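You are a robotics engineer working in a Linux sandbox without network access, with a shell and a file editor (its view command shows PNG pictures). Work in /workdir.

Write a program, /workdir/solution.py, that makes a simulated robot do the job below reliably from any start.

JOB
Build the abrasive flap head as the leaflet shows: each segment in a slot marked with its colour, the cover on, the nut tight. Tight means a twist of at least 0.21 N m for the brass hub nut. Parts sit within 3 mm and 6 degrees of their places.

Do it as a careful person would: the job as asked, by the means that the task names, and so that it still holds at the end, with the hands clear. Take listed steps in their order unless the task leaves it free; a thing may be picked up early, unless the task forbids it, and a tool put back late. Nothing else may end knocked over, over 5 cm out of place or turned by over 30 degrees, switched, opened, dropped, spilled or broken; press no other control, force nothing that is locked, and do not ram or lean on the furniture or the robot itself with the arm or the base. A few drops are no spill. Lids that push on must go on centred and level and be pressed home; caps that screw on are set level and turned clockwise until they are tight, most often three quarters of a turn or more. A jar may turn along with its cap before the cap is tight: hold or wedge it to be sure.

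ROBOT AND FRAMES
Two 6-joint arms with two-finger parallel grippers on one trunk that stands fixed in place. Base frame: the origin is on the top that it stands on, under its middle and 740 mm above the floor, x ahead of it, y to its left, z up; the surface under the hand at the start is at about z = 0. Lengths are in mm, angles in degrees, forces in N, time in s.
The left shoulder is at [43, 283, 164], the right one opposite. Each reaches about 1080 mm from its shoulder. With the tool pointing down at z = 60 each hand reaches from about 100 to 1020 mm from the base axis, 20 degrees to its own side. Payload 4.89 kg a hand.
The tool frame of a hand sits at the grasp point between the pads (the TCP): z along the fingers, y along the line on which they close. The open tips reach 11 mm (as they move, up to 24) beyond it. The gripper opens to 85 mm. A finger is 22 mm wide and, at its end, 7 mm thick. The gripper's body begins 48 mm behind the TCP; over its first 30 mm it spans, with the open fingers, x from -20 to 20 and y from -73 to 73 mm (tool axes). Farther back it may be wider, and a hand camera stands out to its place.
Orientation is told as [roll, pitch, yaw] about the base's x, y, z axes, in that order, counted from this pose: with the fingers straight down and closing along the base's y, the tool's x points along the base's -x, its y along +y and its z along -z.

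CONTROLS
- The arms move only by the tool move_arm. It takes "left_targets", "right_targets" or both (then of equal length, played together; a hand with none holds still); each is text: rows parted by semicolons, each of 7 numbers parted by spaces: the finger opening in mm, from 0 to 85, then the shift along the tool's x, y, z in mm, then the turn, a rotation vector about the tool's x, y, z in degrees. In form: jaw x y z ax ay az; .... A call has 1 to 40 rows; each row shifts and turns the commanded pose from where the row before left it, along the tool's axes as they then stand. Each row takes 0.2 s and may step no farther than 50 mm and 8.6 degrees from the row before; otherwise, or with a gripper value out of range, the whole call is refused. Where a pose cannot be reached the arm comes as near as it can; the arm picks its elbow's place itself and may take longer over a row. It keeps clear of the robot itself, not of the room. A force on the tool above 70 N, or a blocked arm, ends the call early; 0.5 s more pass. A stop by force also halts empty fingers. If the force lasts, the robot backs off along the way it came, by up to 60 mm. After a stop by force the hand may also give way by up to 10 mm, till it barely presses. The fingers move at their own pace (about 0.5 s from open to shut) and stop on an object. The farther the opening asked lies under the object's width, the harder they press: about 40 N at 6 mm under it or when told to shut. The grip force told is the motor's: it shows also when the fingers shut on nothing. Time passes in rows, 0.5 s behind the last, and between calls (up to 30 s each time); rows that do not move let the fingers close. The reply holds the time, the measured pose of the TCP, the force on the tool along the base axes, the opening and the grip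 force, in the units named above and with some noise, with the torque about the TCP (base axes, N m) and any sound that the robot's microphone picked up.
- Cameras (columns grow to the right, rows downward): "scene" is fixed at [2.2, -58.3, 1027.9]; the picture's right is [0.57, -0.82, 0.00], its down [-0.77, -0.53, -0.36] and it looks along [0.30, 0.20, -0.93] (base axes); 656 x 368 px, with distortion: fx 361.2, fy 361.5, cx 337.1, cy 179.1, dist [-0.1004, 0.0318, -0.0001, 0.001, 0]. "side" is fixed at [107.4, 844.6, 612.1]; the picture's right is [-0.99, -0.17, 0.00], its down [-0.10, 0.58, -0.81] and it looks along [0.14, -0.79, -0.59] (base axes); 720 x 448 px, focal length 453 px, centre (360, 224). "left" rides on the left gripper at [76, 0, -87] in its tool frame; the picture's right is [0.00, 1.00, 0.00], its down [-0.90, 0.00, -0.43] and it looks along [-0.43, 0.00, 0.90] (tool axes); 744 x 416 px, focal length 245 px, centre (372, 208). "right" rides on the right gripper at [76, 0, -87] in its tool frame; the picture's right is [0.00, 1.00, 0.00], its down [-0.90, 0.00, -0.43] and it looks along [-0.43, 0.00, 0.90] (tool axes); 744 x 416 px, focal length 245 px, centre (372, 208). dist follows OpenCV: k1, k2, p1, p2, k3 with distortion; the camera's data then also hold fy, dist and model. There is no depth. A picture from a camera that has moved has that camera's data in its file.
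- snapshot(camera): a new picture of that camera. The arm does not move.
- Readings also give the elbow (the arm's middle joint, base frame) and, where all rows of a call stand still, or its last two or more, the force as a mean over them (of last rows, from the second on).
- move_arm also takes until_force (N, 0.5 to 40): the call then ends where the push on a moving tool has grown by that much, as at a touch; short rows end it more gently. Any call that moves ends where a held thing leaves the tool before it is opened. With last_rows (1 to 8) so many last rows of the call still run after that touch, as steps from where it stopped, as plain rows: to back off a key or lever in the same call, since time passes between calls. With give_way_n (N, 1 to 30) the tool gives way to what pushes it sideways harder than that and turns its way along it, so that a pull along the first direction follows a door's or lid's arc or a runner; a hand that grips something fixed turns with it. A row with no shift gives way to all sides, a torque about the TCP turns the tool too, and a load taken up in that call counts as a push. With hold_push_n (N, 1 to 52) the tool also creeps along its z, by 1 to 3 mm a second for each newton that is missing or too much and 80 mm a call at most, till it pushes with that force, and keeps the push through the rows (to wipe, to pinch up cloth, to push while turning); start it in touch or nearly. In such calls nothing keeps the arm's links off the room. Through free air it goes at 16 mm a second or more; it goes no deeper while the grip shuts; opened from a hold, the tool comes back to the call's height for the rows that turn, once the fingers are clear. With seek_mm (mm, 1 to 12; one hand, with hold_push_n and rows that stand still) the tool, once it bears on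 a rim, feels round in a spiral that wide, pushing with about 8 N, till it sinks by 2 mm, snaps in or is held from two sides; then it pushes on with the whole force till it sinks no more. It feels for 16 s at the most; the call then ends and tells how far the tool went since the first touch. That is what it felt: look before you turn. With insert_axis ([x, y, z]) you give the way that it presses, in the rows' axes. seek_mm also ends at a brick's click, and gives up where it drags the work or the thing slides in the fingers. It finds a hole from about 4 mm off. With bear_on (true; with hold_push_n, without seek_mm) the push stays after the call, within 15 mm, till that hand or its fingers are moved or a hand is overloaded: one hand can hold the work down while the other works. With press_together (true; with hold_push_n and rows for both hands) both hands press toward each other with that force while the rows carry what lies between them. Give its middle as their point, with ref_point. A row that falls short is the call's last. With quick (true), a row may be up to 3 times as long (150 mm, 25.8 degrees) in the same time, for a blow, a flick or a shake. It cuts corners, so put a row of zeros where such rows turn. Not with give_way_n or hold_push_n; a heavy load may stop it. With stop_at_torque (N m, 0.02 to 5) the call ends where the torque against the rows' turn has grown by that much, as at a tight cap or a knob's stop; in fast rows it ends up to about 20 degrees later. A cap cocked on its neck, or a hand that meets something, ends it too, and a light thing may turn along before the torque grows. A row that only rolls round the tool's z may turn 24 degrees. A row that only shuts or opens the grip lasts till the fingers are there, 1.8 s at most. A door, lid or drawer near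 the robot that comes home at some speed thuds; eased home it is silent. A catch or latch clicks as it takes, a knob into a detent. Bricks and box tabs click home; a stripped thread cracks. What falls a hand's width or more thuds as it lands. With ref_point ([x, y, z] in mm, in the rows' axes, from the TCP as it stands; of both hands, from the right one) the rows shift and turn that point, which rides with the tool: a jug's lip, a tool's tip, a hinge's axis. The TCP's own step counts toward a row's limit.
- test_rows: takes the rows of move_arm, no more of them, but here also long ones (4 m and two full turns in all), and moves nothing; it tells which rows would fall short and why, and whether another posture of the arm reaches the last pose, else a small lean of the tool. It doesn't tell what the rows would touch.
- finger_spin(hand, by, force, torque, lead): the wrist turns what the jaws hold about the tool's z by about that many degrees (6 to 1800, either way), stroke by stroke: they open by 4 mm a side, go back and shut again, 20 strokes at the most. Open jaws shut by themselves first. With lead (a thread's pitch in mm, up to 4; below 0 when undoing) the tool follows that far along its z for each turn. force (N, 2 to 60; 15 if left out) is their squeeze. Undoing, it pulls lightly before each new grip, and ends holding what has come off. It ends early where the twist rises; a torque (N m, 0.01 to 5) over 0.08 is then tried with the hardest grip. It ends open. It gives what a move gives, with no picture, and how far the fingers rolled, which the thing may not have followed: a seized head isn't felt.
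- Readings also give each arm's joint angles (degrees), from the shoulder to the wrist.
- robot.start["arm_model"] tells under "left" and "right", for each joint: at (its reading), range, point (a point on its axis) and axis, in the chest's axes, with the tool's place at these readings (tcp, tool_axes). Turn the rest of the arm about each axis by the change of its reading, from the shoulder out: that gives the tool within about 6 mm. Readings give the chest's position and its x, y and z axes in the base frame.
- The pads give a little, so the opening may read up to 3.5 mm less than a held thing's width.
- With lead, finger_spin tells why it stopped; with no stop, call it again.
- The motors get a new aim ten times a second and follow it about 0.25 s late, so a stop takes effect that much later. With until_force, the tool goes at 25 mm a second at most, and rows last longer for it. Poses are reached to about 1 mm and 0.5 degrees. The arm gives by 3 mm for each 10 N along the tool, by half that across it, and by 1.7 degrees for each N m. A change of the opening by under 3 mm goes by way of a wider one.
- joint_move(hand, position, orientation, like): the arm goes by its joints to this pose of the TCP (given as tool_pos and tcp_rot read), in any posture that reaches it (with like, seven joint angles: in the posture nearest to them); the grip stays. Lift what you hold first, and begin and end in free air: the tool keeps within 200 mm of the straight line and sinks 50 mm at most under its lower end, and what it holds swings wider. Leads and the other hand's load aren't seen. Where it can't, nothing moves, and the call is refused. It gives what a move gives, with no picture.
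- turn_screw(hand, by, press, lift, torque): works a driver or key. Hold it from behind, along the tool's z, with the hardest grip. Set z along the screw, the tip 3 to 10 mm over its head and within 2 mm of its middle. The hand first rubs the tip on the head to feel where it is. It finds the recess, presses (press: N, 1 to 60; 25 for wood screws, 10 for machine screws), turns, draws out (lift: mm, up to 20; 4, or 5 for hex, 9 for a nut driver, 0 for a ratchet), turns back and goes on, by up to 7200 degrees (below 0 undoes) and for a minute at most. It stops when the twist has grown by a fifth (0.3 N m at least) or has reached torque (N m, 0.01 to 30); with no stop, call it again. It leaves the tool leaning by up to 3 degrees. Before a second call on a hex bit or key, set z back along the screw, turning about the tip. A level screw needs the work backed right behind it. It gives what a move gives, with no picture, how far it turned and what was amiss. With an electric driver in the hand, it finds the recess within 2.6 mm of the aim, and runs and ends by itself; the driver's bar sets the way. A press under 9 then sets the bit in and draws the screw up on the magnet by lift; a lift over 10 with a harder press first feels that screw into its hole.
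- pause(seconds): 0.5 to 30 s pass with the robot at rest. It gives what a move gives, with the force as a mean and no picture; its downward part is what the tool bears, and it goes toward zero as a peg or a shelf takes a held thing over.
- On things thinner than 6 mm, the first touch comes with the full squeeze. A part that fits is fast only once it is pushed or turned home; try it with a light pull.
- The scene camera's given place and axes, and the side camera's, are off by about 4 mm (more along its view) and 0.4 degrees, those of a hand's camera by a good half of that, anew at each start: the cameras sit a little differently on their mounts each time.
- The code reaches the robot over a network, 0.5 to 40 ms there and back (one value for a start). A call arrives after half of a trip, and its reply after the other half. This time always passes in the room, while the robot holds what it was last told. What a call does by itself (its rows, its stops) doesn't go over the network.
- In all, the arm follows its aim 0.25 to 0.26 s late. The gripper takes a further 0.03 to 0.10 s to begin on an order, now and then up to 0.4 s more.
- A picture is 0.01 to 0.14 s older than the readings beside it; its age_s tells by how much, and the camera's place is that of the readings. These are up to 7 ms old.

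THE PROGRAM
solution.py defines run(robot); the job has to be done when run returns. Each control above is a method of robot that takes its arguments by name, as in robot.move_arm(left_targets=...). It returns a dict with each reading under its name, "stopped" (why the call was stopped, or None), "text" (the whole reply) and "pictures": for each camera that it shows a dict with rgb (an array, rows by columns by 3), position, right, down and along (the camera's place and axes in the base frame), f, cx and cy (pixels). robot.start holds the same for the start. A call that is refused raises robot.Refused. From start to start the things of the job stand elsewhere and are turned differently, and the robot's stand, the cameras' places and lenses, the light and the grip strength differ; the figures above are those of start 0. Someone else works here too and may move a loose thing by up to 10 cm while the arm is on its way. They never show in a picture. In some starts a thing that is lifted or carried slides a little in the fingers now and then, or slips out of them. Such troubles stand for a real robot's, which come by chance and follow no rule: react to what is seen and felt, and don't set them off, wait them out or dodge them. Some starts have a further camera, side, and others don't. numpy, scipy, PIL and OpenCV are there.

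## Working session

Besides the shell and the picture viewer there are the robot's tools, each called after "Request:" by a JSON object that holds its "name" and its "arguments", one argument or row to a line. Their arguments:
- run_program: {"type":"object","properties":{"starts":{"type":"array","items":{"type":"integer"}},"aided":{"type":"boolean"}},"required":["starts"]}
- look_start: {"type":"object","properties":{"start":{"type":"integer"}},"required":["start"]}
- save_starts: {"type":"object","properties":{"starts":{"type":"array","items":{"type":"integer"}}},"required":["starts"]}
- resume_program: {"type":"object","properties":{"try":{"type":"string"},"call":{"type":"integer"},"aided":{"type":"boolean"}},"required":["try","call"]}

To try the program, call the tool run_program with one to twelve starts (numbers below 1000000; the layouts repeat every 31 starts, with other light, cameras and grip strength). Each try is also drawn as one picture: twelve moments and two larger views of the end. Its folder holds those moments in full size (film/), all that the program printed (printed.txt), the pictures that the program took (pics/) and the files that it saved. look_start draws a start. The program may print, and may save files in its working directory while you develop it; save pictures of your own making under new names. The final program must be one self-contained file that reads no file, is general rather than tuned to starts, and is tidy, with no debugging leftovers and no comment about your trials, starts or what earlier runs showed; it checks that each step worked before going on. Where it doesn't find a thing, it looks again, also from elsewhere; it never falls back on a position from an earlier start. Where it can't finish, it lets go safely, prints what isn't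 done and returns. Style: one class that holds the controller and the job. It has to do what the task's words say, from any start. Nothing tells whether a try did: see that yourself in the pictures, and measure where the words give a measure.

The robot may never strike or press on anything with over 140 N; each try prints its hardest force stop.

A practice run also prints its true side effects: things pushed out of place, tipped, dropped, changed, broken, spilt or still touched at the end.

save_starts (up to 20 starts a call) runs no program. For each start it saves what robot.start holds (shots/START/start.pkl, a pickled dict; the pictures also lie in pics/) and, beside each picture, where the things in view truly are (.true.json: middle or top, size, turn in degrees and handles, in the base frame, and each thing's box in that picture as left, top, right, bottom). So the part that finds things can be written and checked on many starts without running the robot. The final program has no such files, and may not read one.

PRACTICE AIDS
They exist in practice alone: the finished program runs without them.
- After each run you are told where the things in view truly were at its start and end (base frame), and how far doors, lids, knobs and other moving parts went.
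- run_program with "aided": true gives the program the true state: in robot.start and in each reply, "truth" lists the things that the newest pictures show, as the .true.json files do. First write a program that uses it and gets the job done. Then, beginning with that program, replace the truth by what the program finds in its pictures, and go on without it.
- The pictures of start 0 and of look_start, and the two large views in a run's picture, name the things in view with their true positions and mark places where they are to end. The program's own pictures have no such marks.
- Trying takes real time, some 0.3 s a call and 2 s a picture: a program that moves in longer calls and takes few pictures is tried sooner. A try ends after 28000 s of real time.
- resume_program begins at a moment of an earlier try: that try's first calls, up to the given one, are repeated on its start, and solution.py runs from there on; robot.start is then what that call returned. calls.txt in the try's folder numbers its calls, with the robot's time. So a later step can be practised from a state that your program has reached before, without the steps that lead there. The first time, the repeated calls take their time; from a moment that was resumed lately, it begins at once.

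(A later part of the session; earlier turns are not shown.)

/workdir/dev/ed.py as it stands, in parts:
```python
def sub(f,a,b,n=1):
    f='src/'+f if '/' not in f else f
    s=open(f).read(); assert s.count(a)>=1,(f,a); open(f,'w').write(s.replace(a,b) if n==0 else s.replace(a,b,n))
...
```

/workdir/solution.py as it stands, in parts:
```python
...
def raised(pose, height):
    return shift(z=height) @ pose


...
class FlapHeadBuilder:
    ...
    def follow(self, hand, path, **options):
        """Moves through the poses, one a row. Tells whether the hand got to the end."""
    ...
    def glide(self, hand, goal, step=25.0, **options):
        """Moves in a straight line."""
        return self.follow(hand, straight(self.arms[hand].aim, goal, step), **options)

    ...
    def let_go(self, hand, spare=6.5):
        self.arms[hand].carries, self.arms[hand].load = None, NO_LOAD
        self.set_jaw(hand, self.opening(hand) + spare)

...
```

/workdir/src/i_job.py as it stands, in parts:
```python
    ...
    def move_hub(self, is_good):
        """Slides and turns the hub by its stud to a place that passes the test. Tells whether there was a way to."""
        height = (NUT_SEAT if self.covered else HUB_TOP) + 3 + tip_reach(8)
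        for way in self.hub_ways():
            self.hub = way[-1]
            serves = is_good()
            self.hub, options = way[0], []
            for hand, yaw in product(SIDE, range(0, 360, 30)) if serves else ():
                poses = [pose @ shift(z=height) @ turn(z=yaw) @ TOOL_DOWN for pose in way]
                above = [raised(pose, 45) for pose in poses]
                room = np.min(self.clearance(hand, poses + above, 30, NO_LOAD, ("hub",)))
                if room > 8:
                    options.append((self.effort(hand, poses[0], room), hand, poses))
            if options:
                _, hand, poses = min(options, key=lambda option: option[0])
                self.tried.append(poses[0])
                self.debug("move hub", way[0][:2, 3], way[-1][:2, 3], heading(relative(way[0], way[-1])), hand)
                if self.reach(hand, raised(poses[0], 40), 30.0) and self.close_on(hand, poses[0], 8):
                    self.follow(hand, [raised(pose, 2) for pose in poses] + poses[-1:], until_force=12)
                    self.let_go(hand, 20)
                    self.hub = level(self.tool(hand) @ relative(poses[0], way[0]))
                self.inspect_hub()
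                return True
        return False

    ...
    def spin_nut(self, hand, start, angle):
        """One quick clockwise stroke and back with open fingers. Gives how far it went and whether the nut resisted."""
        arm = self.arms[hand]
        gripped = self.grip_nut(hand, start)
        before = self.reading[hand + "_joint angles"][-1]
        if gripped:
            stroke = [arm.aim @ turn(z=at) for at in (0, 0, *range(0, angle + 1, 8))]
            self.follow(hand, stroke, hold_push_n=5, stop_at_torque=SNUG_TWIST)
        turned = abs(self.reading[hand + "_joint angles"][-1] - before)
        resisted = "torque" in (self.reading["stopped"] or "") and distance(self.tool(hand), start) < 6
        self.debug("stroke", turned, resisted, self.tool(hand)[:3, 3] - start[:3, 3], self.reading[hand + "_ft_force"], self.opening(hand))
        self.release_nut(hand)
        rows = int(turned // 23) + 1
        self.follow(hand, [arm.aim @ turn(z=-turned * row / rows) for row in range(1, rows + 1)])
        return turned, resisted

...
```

```bash
cd /workdir && cat dev/ed.py && python3 - <<'E'
exec(open('dev/ed.py').read())
sub('i_job.py', """                    self.follow(hand, [raised(pose, 2) for pose in poses] + poses[-1:], until_force=12)
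                    self.let_go(hand, 20)
""", """                    arm = self.arms[hand]
                    self.follow(hand, [raised(pose, 6) for pose in poses], until_force=12)
                    self.glide(hand, raised(arm.aim, (poses[0] - arm.aim)[2, 3]), 2)
                    self.let_go(hand, 20)
""")
E
./build.sh && python3 dev/lint.py; wc solution.py; cat src/d_kin.py src/f_see.py src/g_find.py
```

```text
def sub(f,a,b,n=1):
    f='src/'+f if '/' not in f else f
    s=open(f).read(); assert s.count(a)>=1,(f,a); open(f,'w').write(s.replace(a,b) if n==0 else s.replace(a,b,n))
def between(f,a,b,new):
    f='src/'+f if '/' not in f else f
    s=open(f).read(); i=s.index(a); j=s.index(b,i) if b else len(s); open(f,'w').write(s[:i]+new+s[j:])
no doc cylinder_distance
unused __init__
no doc __init__
long []
  1861  12493 101946 solution.py
    # ------------------------------------------------------------------ the arms' geometry

    def tool(self, hand):
        """The measured pose of a hand."""
        pose = shift(*self.reading[hand + "_tool_pos"])
        pose[:3, :3] = Rotation.from_euler("xyz", self.reading[hand + "_tcp_rot"], degrees=True).as_matrix()
        return pose @ TOOL_DOWN

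    def opening(self, hand):
        return self.reading[hand + "_grip_width"]

    @staticmethod
    def park_pose(hand):
        return shift(380, -290 * SIDE[hand], 520) @ TOOL_DOWN

    def posture(self, hand, poses):
        """Inverse kinematics, elbow up: the joint angles and the links as capsules, for many poses."""
        side, base = SIDE[hand], self.arms[hand].base
        x, z = poses[:, :3, 0], poses[:, :3, 2]
        wrist = poses[:, :3, 3] - TOOL_LENGTH * z
        east, north = (wrist - base).T[:2]
        pan = np.arctan2(north, east) - side * np.arcsin(np.minimum(WRIST_OFFSET / np.hypot(east, north), 1))
        out = np.column_stack([np.cos(pan), np.sin(pan), 0 * pan])
        across = side * np.cross(UP, out)
        link = -side * unit(np.cross(across, z))
        knee = wrist - WRIST_LINK * link
        far, high = dot(knee - base, out), knee[:, 2] - base[2]
        cosine = (far ** 2 + high ** 2 - UPPER_ARM ** 2 - FOREARM ** 2) / (2 * UPPER_ARM * FOREARM)
        bend = np.arccos(np.clip(cosine, -1, 1))
        lean = np.arctan2(far, high) - np.arctan2(FOREARM * np.sin(bend), UPPER_ARM + FOREARM * np.cos(bend))
        angles = [side * pan, lean, bend, lean + bend + np.arctan2(link[:, 2], dot(link, out)),
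                  np.arccos(np.clip(dot(across, z), -1, 1)),
                  side * np.arctan2(dot(np.cross(x, link), z), -dot(link, x))]
        elbow = base + UPPER_ARM * (np.sin(lean)[:, None] * out + np.cos(lean)[:, None] * UP)
        foot = base + 0 * out
        links = [(foot - 150 * UP, foot - 140 * UP, 75), (foot - 100 * UP, foot + 20 * UP, 62),
                 (base + 38 * across, base + 158 * across, 60), (base + 138 * across, elbow + 138 * across, 54),
                 (elbow + 27 * across, elbow + 147 * across, 68), (elbow + 7 * across, knee - 127 * across, 40),
                 (knee - 147 * across, knee - 7 * across, 44), (knee - 10 * link, wrist + 10 * link, 44),
                 (wrist - 20 * z, wrist + 125 * z, 41)]
        return Record(angles=np.degrees(np.column_stack(angles)), links=links, wrist_link=link)

    @staticmethod
    def gripper_spheres(jaw):
        """The gripper and its camera as spheres (x, y, z, radius) in the tool frame; the camera's come last."""
        tip, half = tip_reach(jaw), jaw / 2
        finger = [(x, half + 3.5, tip - z, 3.5) for x in (-7.5, 0, 7.5) for z in (3.5, 11, 20, 30)]
        finger += [(x, half + y, tip - 1, 1) for x in (-10, 10) for y in (1, 6)]
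        finger += [(0, half + 7, tip - z, 7) for z in (13, 24, 35)]
        finger += [(x, half + 12, tip - 50, 11) for x in (-9, 9)]
        finger += [(0, half + 20, tip - 56, 12), (0, 52 + jaw / 10, -68 - jaw / 10, 13)]
        finger += [(0, 12, -78, 21), (0, 35, -78, 21), (-42, 6, -95, 16), (-42, 6, -107, 16)]
        finger = np.array(finger, float)
        return np.vstack([finger, finger * [1, -1, 1, 1], [(55, 0, -112, 12), (81, 0, -99, 18)]])

    def robot_capsules(self, hand, pose):
        """An arm with its hand as capsules, for one pose."""
        capsules = [(a[0], b[0], radius) for a, b, radius in self.posture(hand, pose[None]).links]
        half = self.opening(hand) / 2
        parts = [((0, -50, -75), (0, 50, -75), 23), ((-42, 0, -100), (81, 0, -100), 20)]
        parts += [((0, s * (half + 14), -50), (0, s * (half + 4), 8), 14) for s in (-1, 1)]
        return capsules + [(place(pose, a), place(pose, b), radius) for a, b, radius in parts]

    @staticmethod
    def mast_capsules():
        """The foot and the pole of the scene camera's mast."""
        return [(0 * UP, 22 * UP, 54), (np.array([10.0, 0, 60]), np.array([-190.0, 0, 860]), 18)]

    def feet(self):
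        """Where the robot itself stands on the table, in the form of solids."""
        feet = [(cylinder_distance, shift(*arm.base[:2]), 75, arm.base[2]) for arm in self.arms.values()]
        return feet + [(capsule_distance, *self.mast_capsules()[0])]

    def solids(self, without=()):
        """What stands on the table and round it, as (distance function, pose, sizes ...)."""
        found = [(box_distance, *shape) for shape in (MAST_PLATE, WALL, *SIDE_BENCHES)]
        if self.leaflet is not None:
            board = self.leaflet @ turn(y=LEAFLET_LEAN) @ shift(46, 0, LEAFLET_HEIGHT / 2)
            found.append((box_distance, board, (50, LEAFLET_WIDTH / 2 + 8, LEAFLET_HEIGHT / 2 + 8)))
        for block in self.blocks:
            found.append((box_distance, block.pose, (block.length / 2, 35, 12)))
            found.append((box_distance, block.pose, (block.length / 2 - 8, 29, 20)))
        if self.hub is not None and "hub" not in without:
            sizes = [(55, PLATE_TOP), (31, HUB_TOP), (4, STUD_TOP)]
            if self.covered:
                sizes += [(29, HUB_TOP + 4), (16, STUD_TOP + 12)]
            found += [(cylinder_distance, self.hub, *size) for size in sizes]
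            found += [(box_distance, self.hub @ pose, HALF_FLAP) for slot, pose in self.seated.items()
                      if slot not in without]
        for part in self.loose:
            if any(part is other for other in without):
                continue
            if part.kind == "cover":
                found += [(cylinder_distance, part.pose, 31, 5), (cylinder_distance, part.pose, 15, COVER_HEIGHT)]
            elif part.kind == "nut":
                found.append((cylinder_distance, part.pose, 18, NUT_HEIGHT))
            elif part.measured:
                found.append((box_distance, part.pose @ shift(-9), HALF_FLAP + (9, 0, 0)))
            else:
                found.append((cylinder_distance, shift(*part.pose[:2, 3]), 36, 45))
        return found

    def clearance(self, hand, poses, jaw=None, load=None, without=(), other=None):
        """For each pose, the room that the arm has to the robot (negative where it cannot reach), and to all else.

        The other arm counts as parked, unless its pose is given.
        """
        arm, poses = self.arms[hand], np.reshape(poses, (-1, 4, 4))
        posture = self.posture(hand, poses)
        spheres = np.vstack([self.gripper_spheres(self.opening(hand) if jaw is None else jaw),
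                             arm.load if load is None else load])
        points = [np.einsum("nij,kj->nki", poses[:, :3, :3], spheres[:, :3]) + poses[:, None, :3, 3]]
        radii = [spheres[:, 3]]
        for (a, b, radius), count in zip(posture.links[:1:-1], (6, 5, 5, 10, 4, 9, 4)):
            points.append(np.linspace(a, b, count, axis=1))
            radii.append(np.full(count, radius))
        flange_end, wrist_end, forearm_end = np.cumsum([len(group) for group in radii])[[1, 3, 4]]
        points, radii = np.concatenate(points, axis=1), np.concatenate(radii)
        guarded = radii + np.where(radii < 10.5, 18, 32)  # the controller keeps this far from the robot's own links

        def room(sizes, function, *shape):
            return (function(points[:, :len(sizes)], *shape) - sizes).min(1)

        other = self.park_pose(OTHER[hand]) if other is None else other
        robot = [room(guarded, capsule_distance, *capsule) for capsule in self.robot_capsules(OTHER[hand], other)]
        robot += [room(radii + 12, capsule_distance, *capsule) for capsule in self.mast_capsules()]
        robot += [room(guarded[:wrist_end], capsule_distance, a[:, None], b[:, None], radius)
                  for a, b, radius in posture.links[:4]]
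        slack = np.minimum(posture.angles - arm.limits[:, 0], arm.limits[:, 1] - posture.angles) - (3, 3, 10, 3, 0, 3)
        slack[:, 4] = 68 - np.abs(posture.angles[:, 4] - 90)
        robot.append(3 * slack.min(1))
        padded = (radii + 30 * (np.arange(len(radii)) >= flange_end))[:forearm_end]  # the joints' housings stand out
        things = [room(padded, *solid) for solid in self.solids(without)]
        things.append((points[:, :forearm_end, 2] - padded + np.where(padded < 8, 10, -6)).min(1))
        return np.min(robot, axis=0), np.min(things, axis=0)

    def lowest(self, hand, pose, jaw=None):
        """The height of the lowest point of the hand and its load."""
        spheres = np.vstack([self.gripper_spheres(self.opening(hand) if jaw is None else jaw), self.arms[hand].load])
        return float((place(pose, spheres[:, :3])[:, 2] - spheres[:, 3]).min())

    def aloft(self, hand, pose):
        """The pose, raised as far as is needed to pass over the things on the table."""
        return raised(pose, max(0.0, TRAVEL_HEIGHT + NUT_HEIGHT * self.covered - self.lowest(hand, pose, 20)))

    def sweep(self, hand, a, b):
        """Poses on the straight line from a (left out) to b, with the wrist turning the way that its range allows."""
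        rolls = self.posture(hand, np.array([a, b])).angles[:, 5]
        t = np.linspace(0, 1, 241)[:, None]
        poses = np.tile(np.eye(4), (len(t), 1, 1))
        poses[:, :3, 3] = (1 - t) * a[:3, 3] + t * b[:3, 3]
        z = poses[:, :3, 2] = unit((1 - t) * a[:3, 2] + t * b[:3, 2])
        link = self.posture(hand, poses).wrist_link
        roll = SIDE[hand] * np.radians((1 - t) * rolls[0] + t * rolls[1])
        poses[:, :3, 0] = -np.cos(roll) * link - np.sin(roll) * np.cross(z, link)
        poses[:, :3, 1] = np.cross(z, poses[:, :3, 0])
        cosines = (np.einsum("nij,nij->n", poses[1:, :3, :3], poses[:-1, :3, :3]) - 1) / 2
        angles = np.degrees(np.arccos(np.clip(cosines, -1, 1)))
        rows = np.maximum(angles / 7, distance(a, b) / len(angles) / 42).cumsum()
        count = max(1, int(np.ceil(rows[-1])))
        return list(poses[1 + np.searchsorted(rows, rows[-1] * np.arange(1, count) / count)]) + [b]

    def route(self, hand, goal, margin):
        """The shortest free way to the goal through a few way points, or None."""
        start, other = self.arms[hand].aim, self.arms[OTHER[hand]].aim
        nodes = [start, goal]
        for end in (start, goal):
            upright = shift(*end[:3, 3]) @ turn(z=heading(end @ TOOL_DOWN)) @ TOOL_DOWN
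            inward = shift(*100 * unit(np.array([300.0, 0.0]) - end[:2, 3]))
            nodes += [raised(end, 90), raised(end, 220), inward @ end, raised(inward @ upright, 60)]
            nodes += [shift(*np.subtract(via, end[:3, 3])) @ upright for via in ((300, 0, 180), (330, end[1, 3], 330))]
        nodes += [shift(300, y, z) @ turn(z=40 * SIDE[hand]) @ TOOL_DOWN for y in (-130, 130) for z in (180, 380)]
        rooms = np.array(self.clearance(hand, nodes, other=other))
        needed = np.array([[margin], [margin + 14.0]]) + 0 * rooms
        needed[:, :2] = np.minimum(needed[:, :2], rooms[:, :2] - 1)
        usable = (rooms >= needed).all(0)
        rolls = self.posture(hand, np.array(nodes)).angles[:, 5]
        costs = np.array([[distance(a, b) for a in nodes] for b in nodes])
        costs = (np.hypot(costs, 5 * (rolls - rolls[:, None])) + 60) * np.outer(usable, usable)
        legs = {}
        while True:
            before = dijkstra(costs, indices=0, return_predecessors=True)[1]
            if before[1] < 0:
                return None
            chain = [1]
            while chain[0] != 0:
                chain.insert(0, before[chain[0]])
            for i, j in zip(chain, chain[1:]):
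                if (i, j) not in legs:
                    leg = self.sweep(hand, nodes[i], nodes[j])
                    dense = leg + [(a + b) / 2 for a, b in zip([nodes[i]] + leg, leg)]
                    if (np.min(self.clearance(hand, dense, other=other), axis=1) < needed[:, [i, j]].min(1)).any():
                        costs[i, j] = costs[j, i] = 0
                        break
                    legs[i, j] = leg
            else:
                return [pose for step in zip(chain, chain[1:]) for pose in legs[step] + legs[step][-1:]]

    # ------------------------------------------------------------------ seeing

    def look(self, hand):
        """Takes a picture with a hand's camera and prepares it as a view."""
        arm, tool = self.arms[hand], self.tool(hand)
        picture = self.robot.snapshot(camera=hand)["pictures"][hand]
        rgb = np.float32(picture["rgb"])
        view = Record(tool=tool, camera=tool @ arm.mount, focal=picture["f"], size=rgb.shape[:2],
                      centre=np.array([picture["cx"], picture["cy"]]) - 0.5)
        spheres = np.vstack([self.gripper_spheres(self.opening(hand))[:-2], arm.load])
        gripper = [place(tool, box(radius + 1) + centre) for *centre, radius in spheres]
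        ball = np.vstack([cylinder(1, -0.42, 0.42, count=8), cylinder(0.42, -1, 1, count=8)])
        capsules = self.mast_capsules() + self.robot_capsules(hand, tool)[:6]
        capsules += self.robot_capsules(OTHER[hand], self.tool(OTHER[hand]))
        links = [np.vstack([a + (radius + 10) * ball, b + (radius + 10) * ball]) for a, b, radius in capsules]
        view.fingers = cv2.rectangle(paint(view, gripper), (0, 0), (view.size[1] - 1, view.size[0] - 1), 1, 7)
        bodies = [np.maximum(link, (-np.inf, -np.inf, 0)) for link in links]
        bodies += [place(MAST_PLATE[0], box(MAST_PLATE[1])), *self.leaflet_bodies()]
        view.hidden = paint(view, bodies, view.fingers.copy())
        if arm.gains is None:
            table = project(view, list(product(range(150, 450, 10), range(-500, 500, 10), [0])))
            columns, rows = np.int32(table[unhidden(view, table)]).T
            arm.gains = 60 / np.median(cv2.blur(rgb, (3, 3))[rows, columns], axis=0)
        develop(view, rgb * arm.gains)
        return view

    def leaflet_bodies(self):
        """The convex bodies that hide the table where the leaflet stands."""
        if self.leaflet is None:
            return []
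        board = place(turn(y=LEAFLET_LEAN), box((3, LEAFLET_WIDTH / 2 + 4, LEAFLET_HEIGHT / 2), z=LEAFLET_HEIGHT / 2))
        return [place(self.leaflet, np.vstack([board, board * (1.4, 1, 0)]))]

    def find_leaflet(self, views):
        """Notes where the leaflet stands, by its bright margin."""
        lean, half = turn(y=LEAFLET_LEAN), LEAFLET_WIDTH / 2
        pattern = [("light", place(lean, (0, y, 16)), (-7, y, 0)) for y in np.linspace(15 - half, half - 15, 12)]
        pattern += [("light", place(lean, (0, side * (half - 7), z)), place(lean, (0, side * (half + 7), z)))
< truncated lines 248-329 >
...spot)

        seen = [(kind, spot) for kind in COLOURS for spot in patches(view, kind, clutter)]
        seen += [(kind, spot) for kind in ROUND_GRIPS for spot in round_spots(masked(view, blind), kind, 0.88)]
        if self.missing in ROUND_GRIPS:
            blocks = [place(block.pose, box((block.length / 2 + 4, 39, 10), z=10)) for block in self.blocks]
            explained = paint(view, blocks, blind.copy())
            seen += [(self.missing, spot) for spot in round_spots(masked(view, explained), self.missing, 0.45)]
            seen += [("nut", spot) for spot in patches(view, "nut", explained) if self.missing == "nut"]
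        self.loose = [part for part in self.loose if sight(part.pose[:3, 3]) < min(part.sight, 2)
                      or (part.measured if any(same(part, *thing) for thing in seen) else part.kind == kept)]
        for kind, spot in seen:
            if not any(same(part, kind, spot) for part in self.loose) and unit(view.camera[:3, 3] - spot)[2] > 0.6:
                self.loose.append(Record(kind=kind, pose=shift(*spot[:2]), measured=False, sight=max(sight(spot), 0.1)))

    # ------------------------------------------------------------------ going to look

    def survey(self):
        """Looks the table over from high up, from further places each time."""
        for hand in SIDE:
            self.park(hand)
        views = [self.look(hand) for hand in SIDE]
        if self.leaflet is None:
            self.find_leaflet(views)
        further = [[], [(300, 540)], [(330, 40)], [(400, 400), (240, 200)]][self.searches % 4]
        for hand, (x, y) in product(SIDE, further + [(200, 110)]):
            if self.reach(hand, shift(x, -y * SIDE[hand], 380) @ turn(y=20) @ TOOL_DOWN):
                views.append(self.look(hand))
        if self.leaflet is None:
            self.find_leaflet(views)
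        pose, score = max(map(self.spot_hub, views), key=lambda found: found[1])
        if score > 0.65 and (self.hub is None or distance(pose, self.hub) > 12):
            self.hub = pose
        self.find_blocks(views)
        self.loose = []
        for view in views:
            self.note(view, self.missing)
        self.searches += 1

    def track_hub(self, view):
        """Measures the hub in a close view, wherever in the view it is now. Tells whether that worked."""
        pose, share = fit([view], self.hub, self.hub_looks(), ON_TABLE)
        if share < 0.6:
            anew = fit([view], self.spot_hub(view)[0], self.hub_looks(), ON_TABLE, WIDE)
            if anew[1] > share + 0.05:
                pose, share = anew
        self.debug("hub", round(share, 2), relative(self.hub, pose)[:2, 3], heading(relative(self.hub, pose)))
        if share > 0.28:
            self.hub = level(pose)
        return share > 0.28

    def calibrate(self, hand):
        """Finds how the camera sits on a hand, from views of the hub with the hand turned different ways."""
        views, hub = [], None
        for yaw, x, y, z in ((-70, 35, 70, 125), (-10, -90, -40, 125), (45, 30, -70, 155),
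                             (100, -90, 50, 155), (155, 35, 0, 125)):
            over = shift(*self.hub[:2, 3], z) @ turn(z=yaw * SIDE[hand])
            options = [over @ turn(z=aside) @ shift(x * near, y * near, higher) @ TOOL_DOWN
                       for higher in (0, 90) for near in (1, 0.4, -0.4) for aside in (0, 25, -25)]
            free = np.flatnonzero(np.min(self.clearance(hand, options, 85), axis=0) > 8)
            if len(free) and self.reach(hand, options[free[0]], 85.0):
                view = self.look(hand)
                pose, score = self.spot_hub(view)
                if score > 0.6:
                    views = views + [view] if hub is None or distance(pose, hub) < 12 else [view]
                    self.hub = hub = pose
        if len(views) < 3:
            return False
        pose, share = fit(views, hub, self.hub_looks(), ON_TABLE, WIDE + (1.5,), camera_freedom=ON_MOUNT)
        agreed = all(distance(pose, fit([view], pose, self.hub_looks(), ON_TABLE, WIDE)[0]) < 0.7 for view in views)
        self.debug("calibrate", hand, len(views), share, agreed)
        if share > 0.6 and agreed:
            self.hub, self.arms[hand].mount = pose, relative(views[0].tool, views[0].camera)
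        return share > 0.6 and agreed

    def effort(self, hand, pose, room):
        """What speaks against using a hand in a pose with so much room round it."""
        again = sum(distance(pose, other) < 25 and np.linalg.norm(turn_between(pose, other)) < 25
                    for other in self.tried)
        idle = distance(self.arms[hand].aim, self.park_pose(hand)) < 5
        return 40 / (room + 2) + 30 * again + 2 * idle + np.linalg.norm(pose[:3, 3] - self.arms[hand].base) / 100

    def views_of(self, spot, thing):
        """Two close views of a spot, taken side by side; none if no hand gets there."""
        leans = list(product(range(0, 360, 30), (0, 18, -18, 36)))
        ignored = [thing, *self.seated] + [part for part in self.loose if np.hypot(*(part.pose[:2, 3] - spot[:2])) < 45]
        options = []
        for hand, height in product(SIDE, (100, 170, 260)):
            pairs, rooms = [], []
            for side in (-1, 1):
                offset = shift(20, side * (35 + height / 4), height) @ TOOL_DOWN
                sight_line = np.linspace(self.arms[hand].mount[:3, 3], np.linalg.inv(offset)[:3, 3], 12)[2:-1]
                pairs.append([shift(*spot) @ turn(z=yaw) @ turn(y=lean) @ offset for yaw, lean in leans])
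                rooms += self.clearance(hand, pairs[-1], 85, np.insert(sight_line, 3, 4, axis=1), ignored)
            for pair, room, (yaw, lean) in zip(zip(*pairs), np.min(rooms, axis=0), leans):
                if room > 4:
                    swing = np.linalg.norm(turn_between(self.arms[hand].aim, pair[0]))
                    cost = self.effort(hand, pair[0], room / 3) + height / 12 + abs(lean) / 9 + swing / 90
                    options.append((cost, hand, pair))
        for _, hand, pair in sorted(options, key=lambda option: option[0])[:3]:
            self.tried.append(pair[0])
            views = [self.look(hand) for pose in pair if self.reach(hand, pose, 85.0)]
            if len(views) == 2:
                return views
        return []

    def measure(self, part, views):
        """Finds the exact pose of a part in two views. Tells whether that worked."""
        solids = self.solids((part,)) + self.feet()
        if part.kind in COLOURS:
            spots = [min(patches(view, part.kind, self.colour_on_hub(view, part.kind)), default=part.pose[:3, 3],
                         key=lambda spot: np.linalg.norm(spot - part.pose[:3, 3])) for view in views]
            others = [np.maximum(*(view.masks[colour] for colour in COLOURS if colour != part.kind)) for view in views]
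            others = [cv2.dilate(cv2.erode(mask, None), None, iterations=3) for mask in others]
            views = [masked(view, view.hidden | mask) for view, mask in zip(views, others)]
            pose, quality = find_segment(views, part.kind, spots, solids)
        else:
            pose, quality = find_round_part(views, part.kind, part.pose[:3, 3], solids)
        part.measured = quality > 0.78 and np.hypot(*(pose - part.pose)[:2, 3]) < 35
        self.debug("measure", part.kind, round(quality, 2), part.measured, pose[:3, 3], round(heading(pose)), round(tilt(pose[:3, 2])))
        if part.measured:
            part.pose = pose
            self.loose = [other for other in self.loose if other is part or not is_same(other, part.kind, pose[:3, 3])]
        return part.measured

    def locate(self, kind):
        """Seeks a loose part of this kind, and measures it and what is near it. None if this look finds none."""
        if not any(part.kind == kind for part in self.loose):
            self.missing = kind
            self.survey()
            self.inspect_hub()

        def remoteness(part):
            return (min(distance(part.pose, arm.aim) for arm in self.arms.values())
                    + 300 * sum(np.hypot(*(part.pose - pose)[:2, 3]) < 110 for pose in self.tried))

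        guess = min((part for part in self.loose if part.kind == kind), key=remoteness, default=None)
        return guess and self.examine(guess)

    def examine(self, guess):
        """Measures the parts round one that has been glimpsed. Gives the nearest of its kind, or None."""
        spot = np.maximum(guess.pose[:3, 3], (-np.inf, -np.inf, 18))
        views = self.views_of(spot, "hub" if distance(guess.pose, self.hub) < 70 else guess)
        for view, kept in zip(views, (None, guess.kind)):
            self.note(view, kept)
        near = sorted(self.loose, key=lambda part: distance(part.pose, guess.pose)) if views else []
        near = [part for part in near if distance(part.pose, guess.pose) < 110
                and any(part is other for other in self.loose) and self.measure(part, views)]
        for block in self.blocks if near else ():
            if box_distance(guess.pose[:3, 3], block.pose, (block.length / 2, 35, 20)) < 90:
                block.pose = fit(views, block.pose, self.block_looks(block.length), ON_TABLE / 5, WIDE)[0]
        return next((part for part in near if part.kind == guess.kind), None)

    def is_upright(self, part):
        """Whether a part is known to stand the right way up. A segment that has fallen may stand on its head."""
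        trusted = any(is_same(other, part.kind, part.pose[:3, 3]) for other in self.trusted.get(part.kind, [part]))
        return trusted and tilt(part.pose[:3, 2]) < (50 if part.kind in COLOURS else 10)

    def read_way_up(self, part):
        """Looks closely at the bead of a lying segment and turns its pose to match. Tells whether that is sure."""
        above = part.pose @ turn(x=-90 * np.sign(part.pose[2, 1])) @ shift(BEAD_X)
        evidence = 0.0
        for facing, lean, x, z in ((0, -25, -20, 80), (180, -10, -23, 108), (0, -10, -19, 108), (0, -35, -30, 68),
                                   (180, -20, -43, 88), (0, 0, -5, 125), (180, 0, -15, 125)):
            eye = above @ turn(z=facing) @ shift(x, 0, z) @ turn(y=lean) @ TOOL_DOWN
            for hand in sorted(SIDE, key=lambda hand: distance(self.arms[hand].aim, part.pose)):
                pose = eye @ shift(*-self.arms[hand].mount[:3, 3])
                room = np.min(self.clearance(hand, [raised(pose, height) for height in (0, 30, 60, 90)], 85))
                if room > 3 and self.lowest(hand, pose, 85) > 3 and self.reach(hand, pose, 85.0):
                    view = self.look(hand)
                    seen, share = fit([view], part.pose, LOOKS[part.kind], (2, 1, 2, 1, 2, 1), WIDE)
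                    evidence += chamfer_evidence(view, seen) * (share > 0.7)
                    self.debug("chamfer", facing, lean, share, evidence)
                    break
            if abs(evidence) > 2.2:
                break
        if evidence < 0:
            part.pose = part.pose @ turn(x=180)
        return abs(evidence) > 1.0

    def inspect_hub(self):
        """Measures the hub and the segments in it; looks all over if it is gone."""
        for _ in range(4):
            views = self.views_of((*self.hub[:2, 3], 55), "hub")
            if views and self.track_hub(views[0]):
                before = self.hub
                if self.track_hub(views[1]) and distance(before, self.hub) < 1.5:
                    self.hub = fit(views, self.hub, self.hub_looks(), ON_TABLE)[0]
                    self.tried.pop()
                    self.read_slots(views)
                    self.read_stud(views)
                    self.read_strays(views)
                    return
            else:
                self.survey()
        raise RuntimeError("the hub cannot be seen")

    def read_slots(self, views):
        """Notes how the segments sit in those slots that the views show."""
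        for slot in range(SLOTS):
            colour, home = colour_of(slot), self.hub @ seat(slot)
            top = place(home, box((8, 4, 0), z=HALF_FLAP[2]))
            if not all(unhidden(view, project(view, top)).all() for view in views):
                continue
            options = [raised(home, height) for height in range(0, 36, 5)]
            pose = options[np.argmax([overlap(views, colour, option) for option in options])]
            pose, share = fit(views, pose, [(colour, FLAP_TOP)], (2, 3, 5, 0.5, 0.5, 5), WIDE)
            self.debug("slot", slot, round(share, 2), round(overlap(views, colour, pose), 2), relative(home, pose)[:3, 3], turn_between(home, pose)[2])
            if share > 0.5 and overlap(views, colour, pose) > 0.6:
                self.seated[slot] = relative(self.hub, pose)
                self.unconfirmed.discard(slot)
            elif overlap(views, colour, home) < 0.4 and slot in (*self.unconfirmed, *self.crooked_slots()):
                self.seated.pop(slot, None)

    def read_stud(self, views):
        """Notes how high the nut sits on the stud, or else whether the cover is on and hides the beads."""
        if self.covered:
            fits = [fit(views, raised(self.hub, NUT_SEAT + above), LOOKS["nut"], (1, 1, 5, 1, 1, 1))
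                      for above in (0, 4, 8)]
            pose, share = max(fits, key=lambda found: found[1])
            self.debug("nut", share, relative(self.hub, pose)[:3, 3], tilt(pose[:3, 2]))
            self.nut_height = pose[2, 3] if share > 0.55 else None
        if self.nut_height is None and len(self.seated) == SLOTS:
            home, circle = raised(self.hub, HUB_TOP), place(self.hub, ring(SLOT_RADIUS, HUB_TOP, 2 * SLOTS))
            shades = np.array([sample(view.layers["ratio"], project(view, circle)) for view in views])
            beads_show = np.percentile(shades[:, 1::2] - shades[:, ::2], 75) > 16
            self.covered = not beads_show and distance(fit(views, home, LOOKS["cover"], FREE)[0], home) < 4
            self.debug("cover", beads_show, self.covered)

    def read_strays(self, views):
        """Notes parts that have fallen onto the hub or against it."""
        kinds = [colour for colour in COLOURS if self.empty_slots(colour)]
        if self.covered and self.nut_height is None:
            kinds.append("nut")
        spots = [(kind, spot) for kind in kinds for spot in patches(views[0], kind, self.colour_on_hub(views[0], kind))]
        if len(self.seated) == SLOTS and not self.covered:
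            around = place(self.hub, np.vstack([ring(radius, HUB_TOP, 90) for radius in range(34, 70, 3)]))
            scores = sum(contrast(view, "ratio", [TUMBLED_LOOKS["cover"][0][1]], around) for view in views)
            if scores.max() > 1.05:
                spots.append(("cover", around[scores.argmax()]))
        for kind, spot in spots:
            part = Record(kind=kind, pose=shift(*spot), sight=1)
            if np.hypot(*(part.pose - self.hub)[:2, 3]) < 100 and self.measure(part, views):
                self.debug("stray", kind)
                self.loose.append(part)
```

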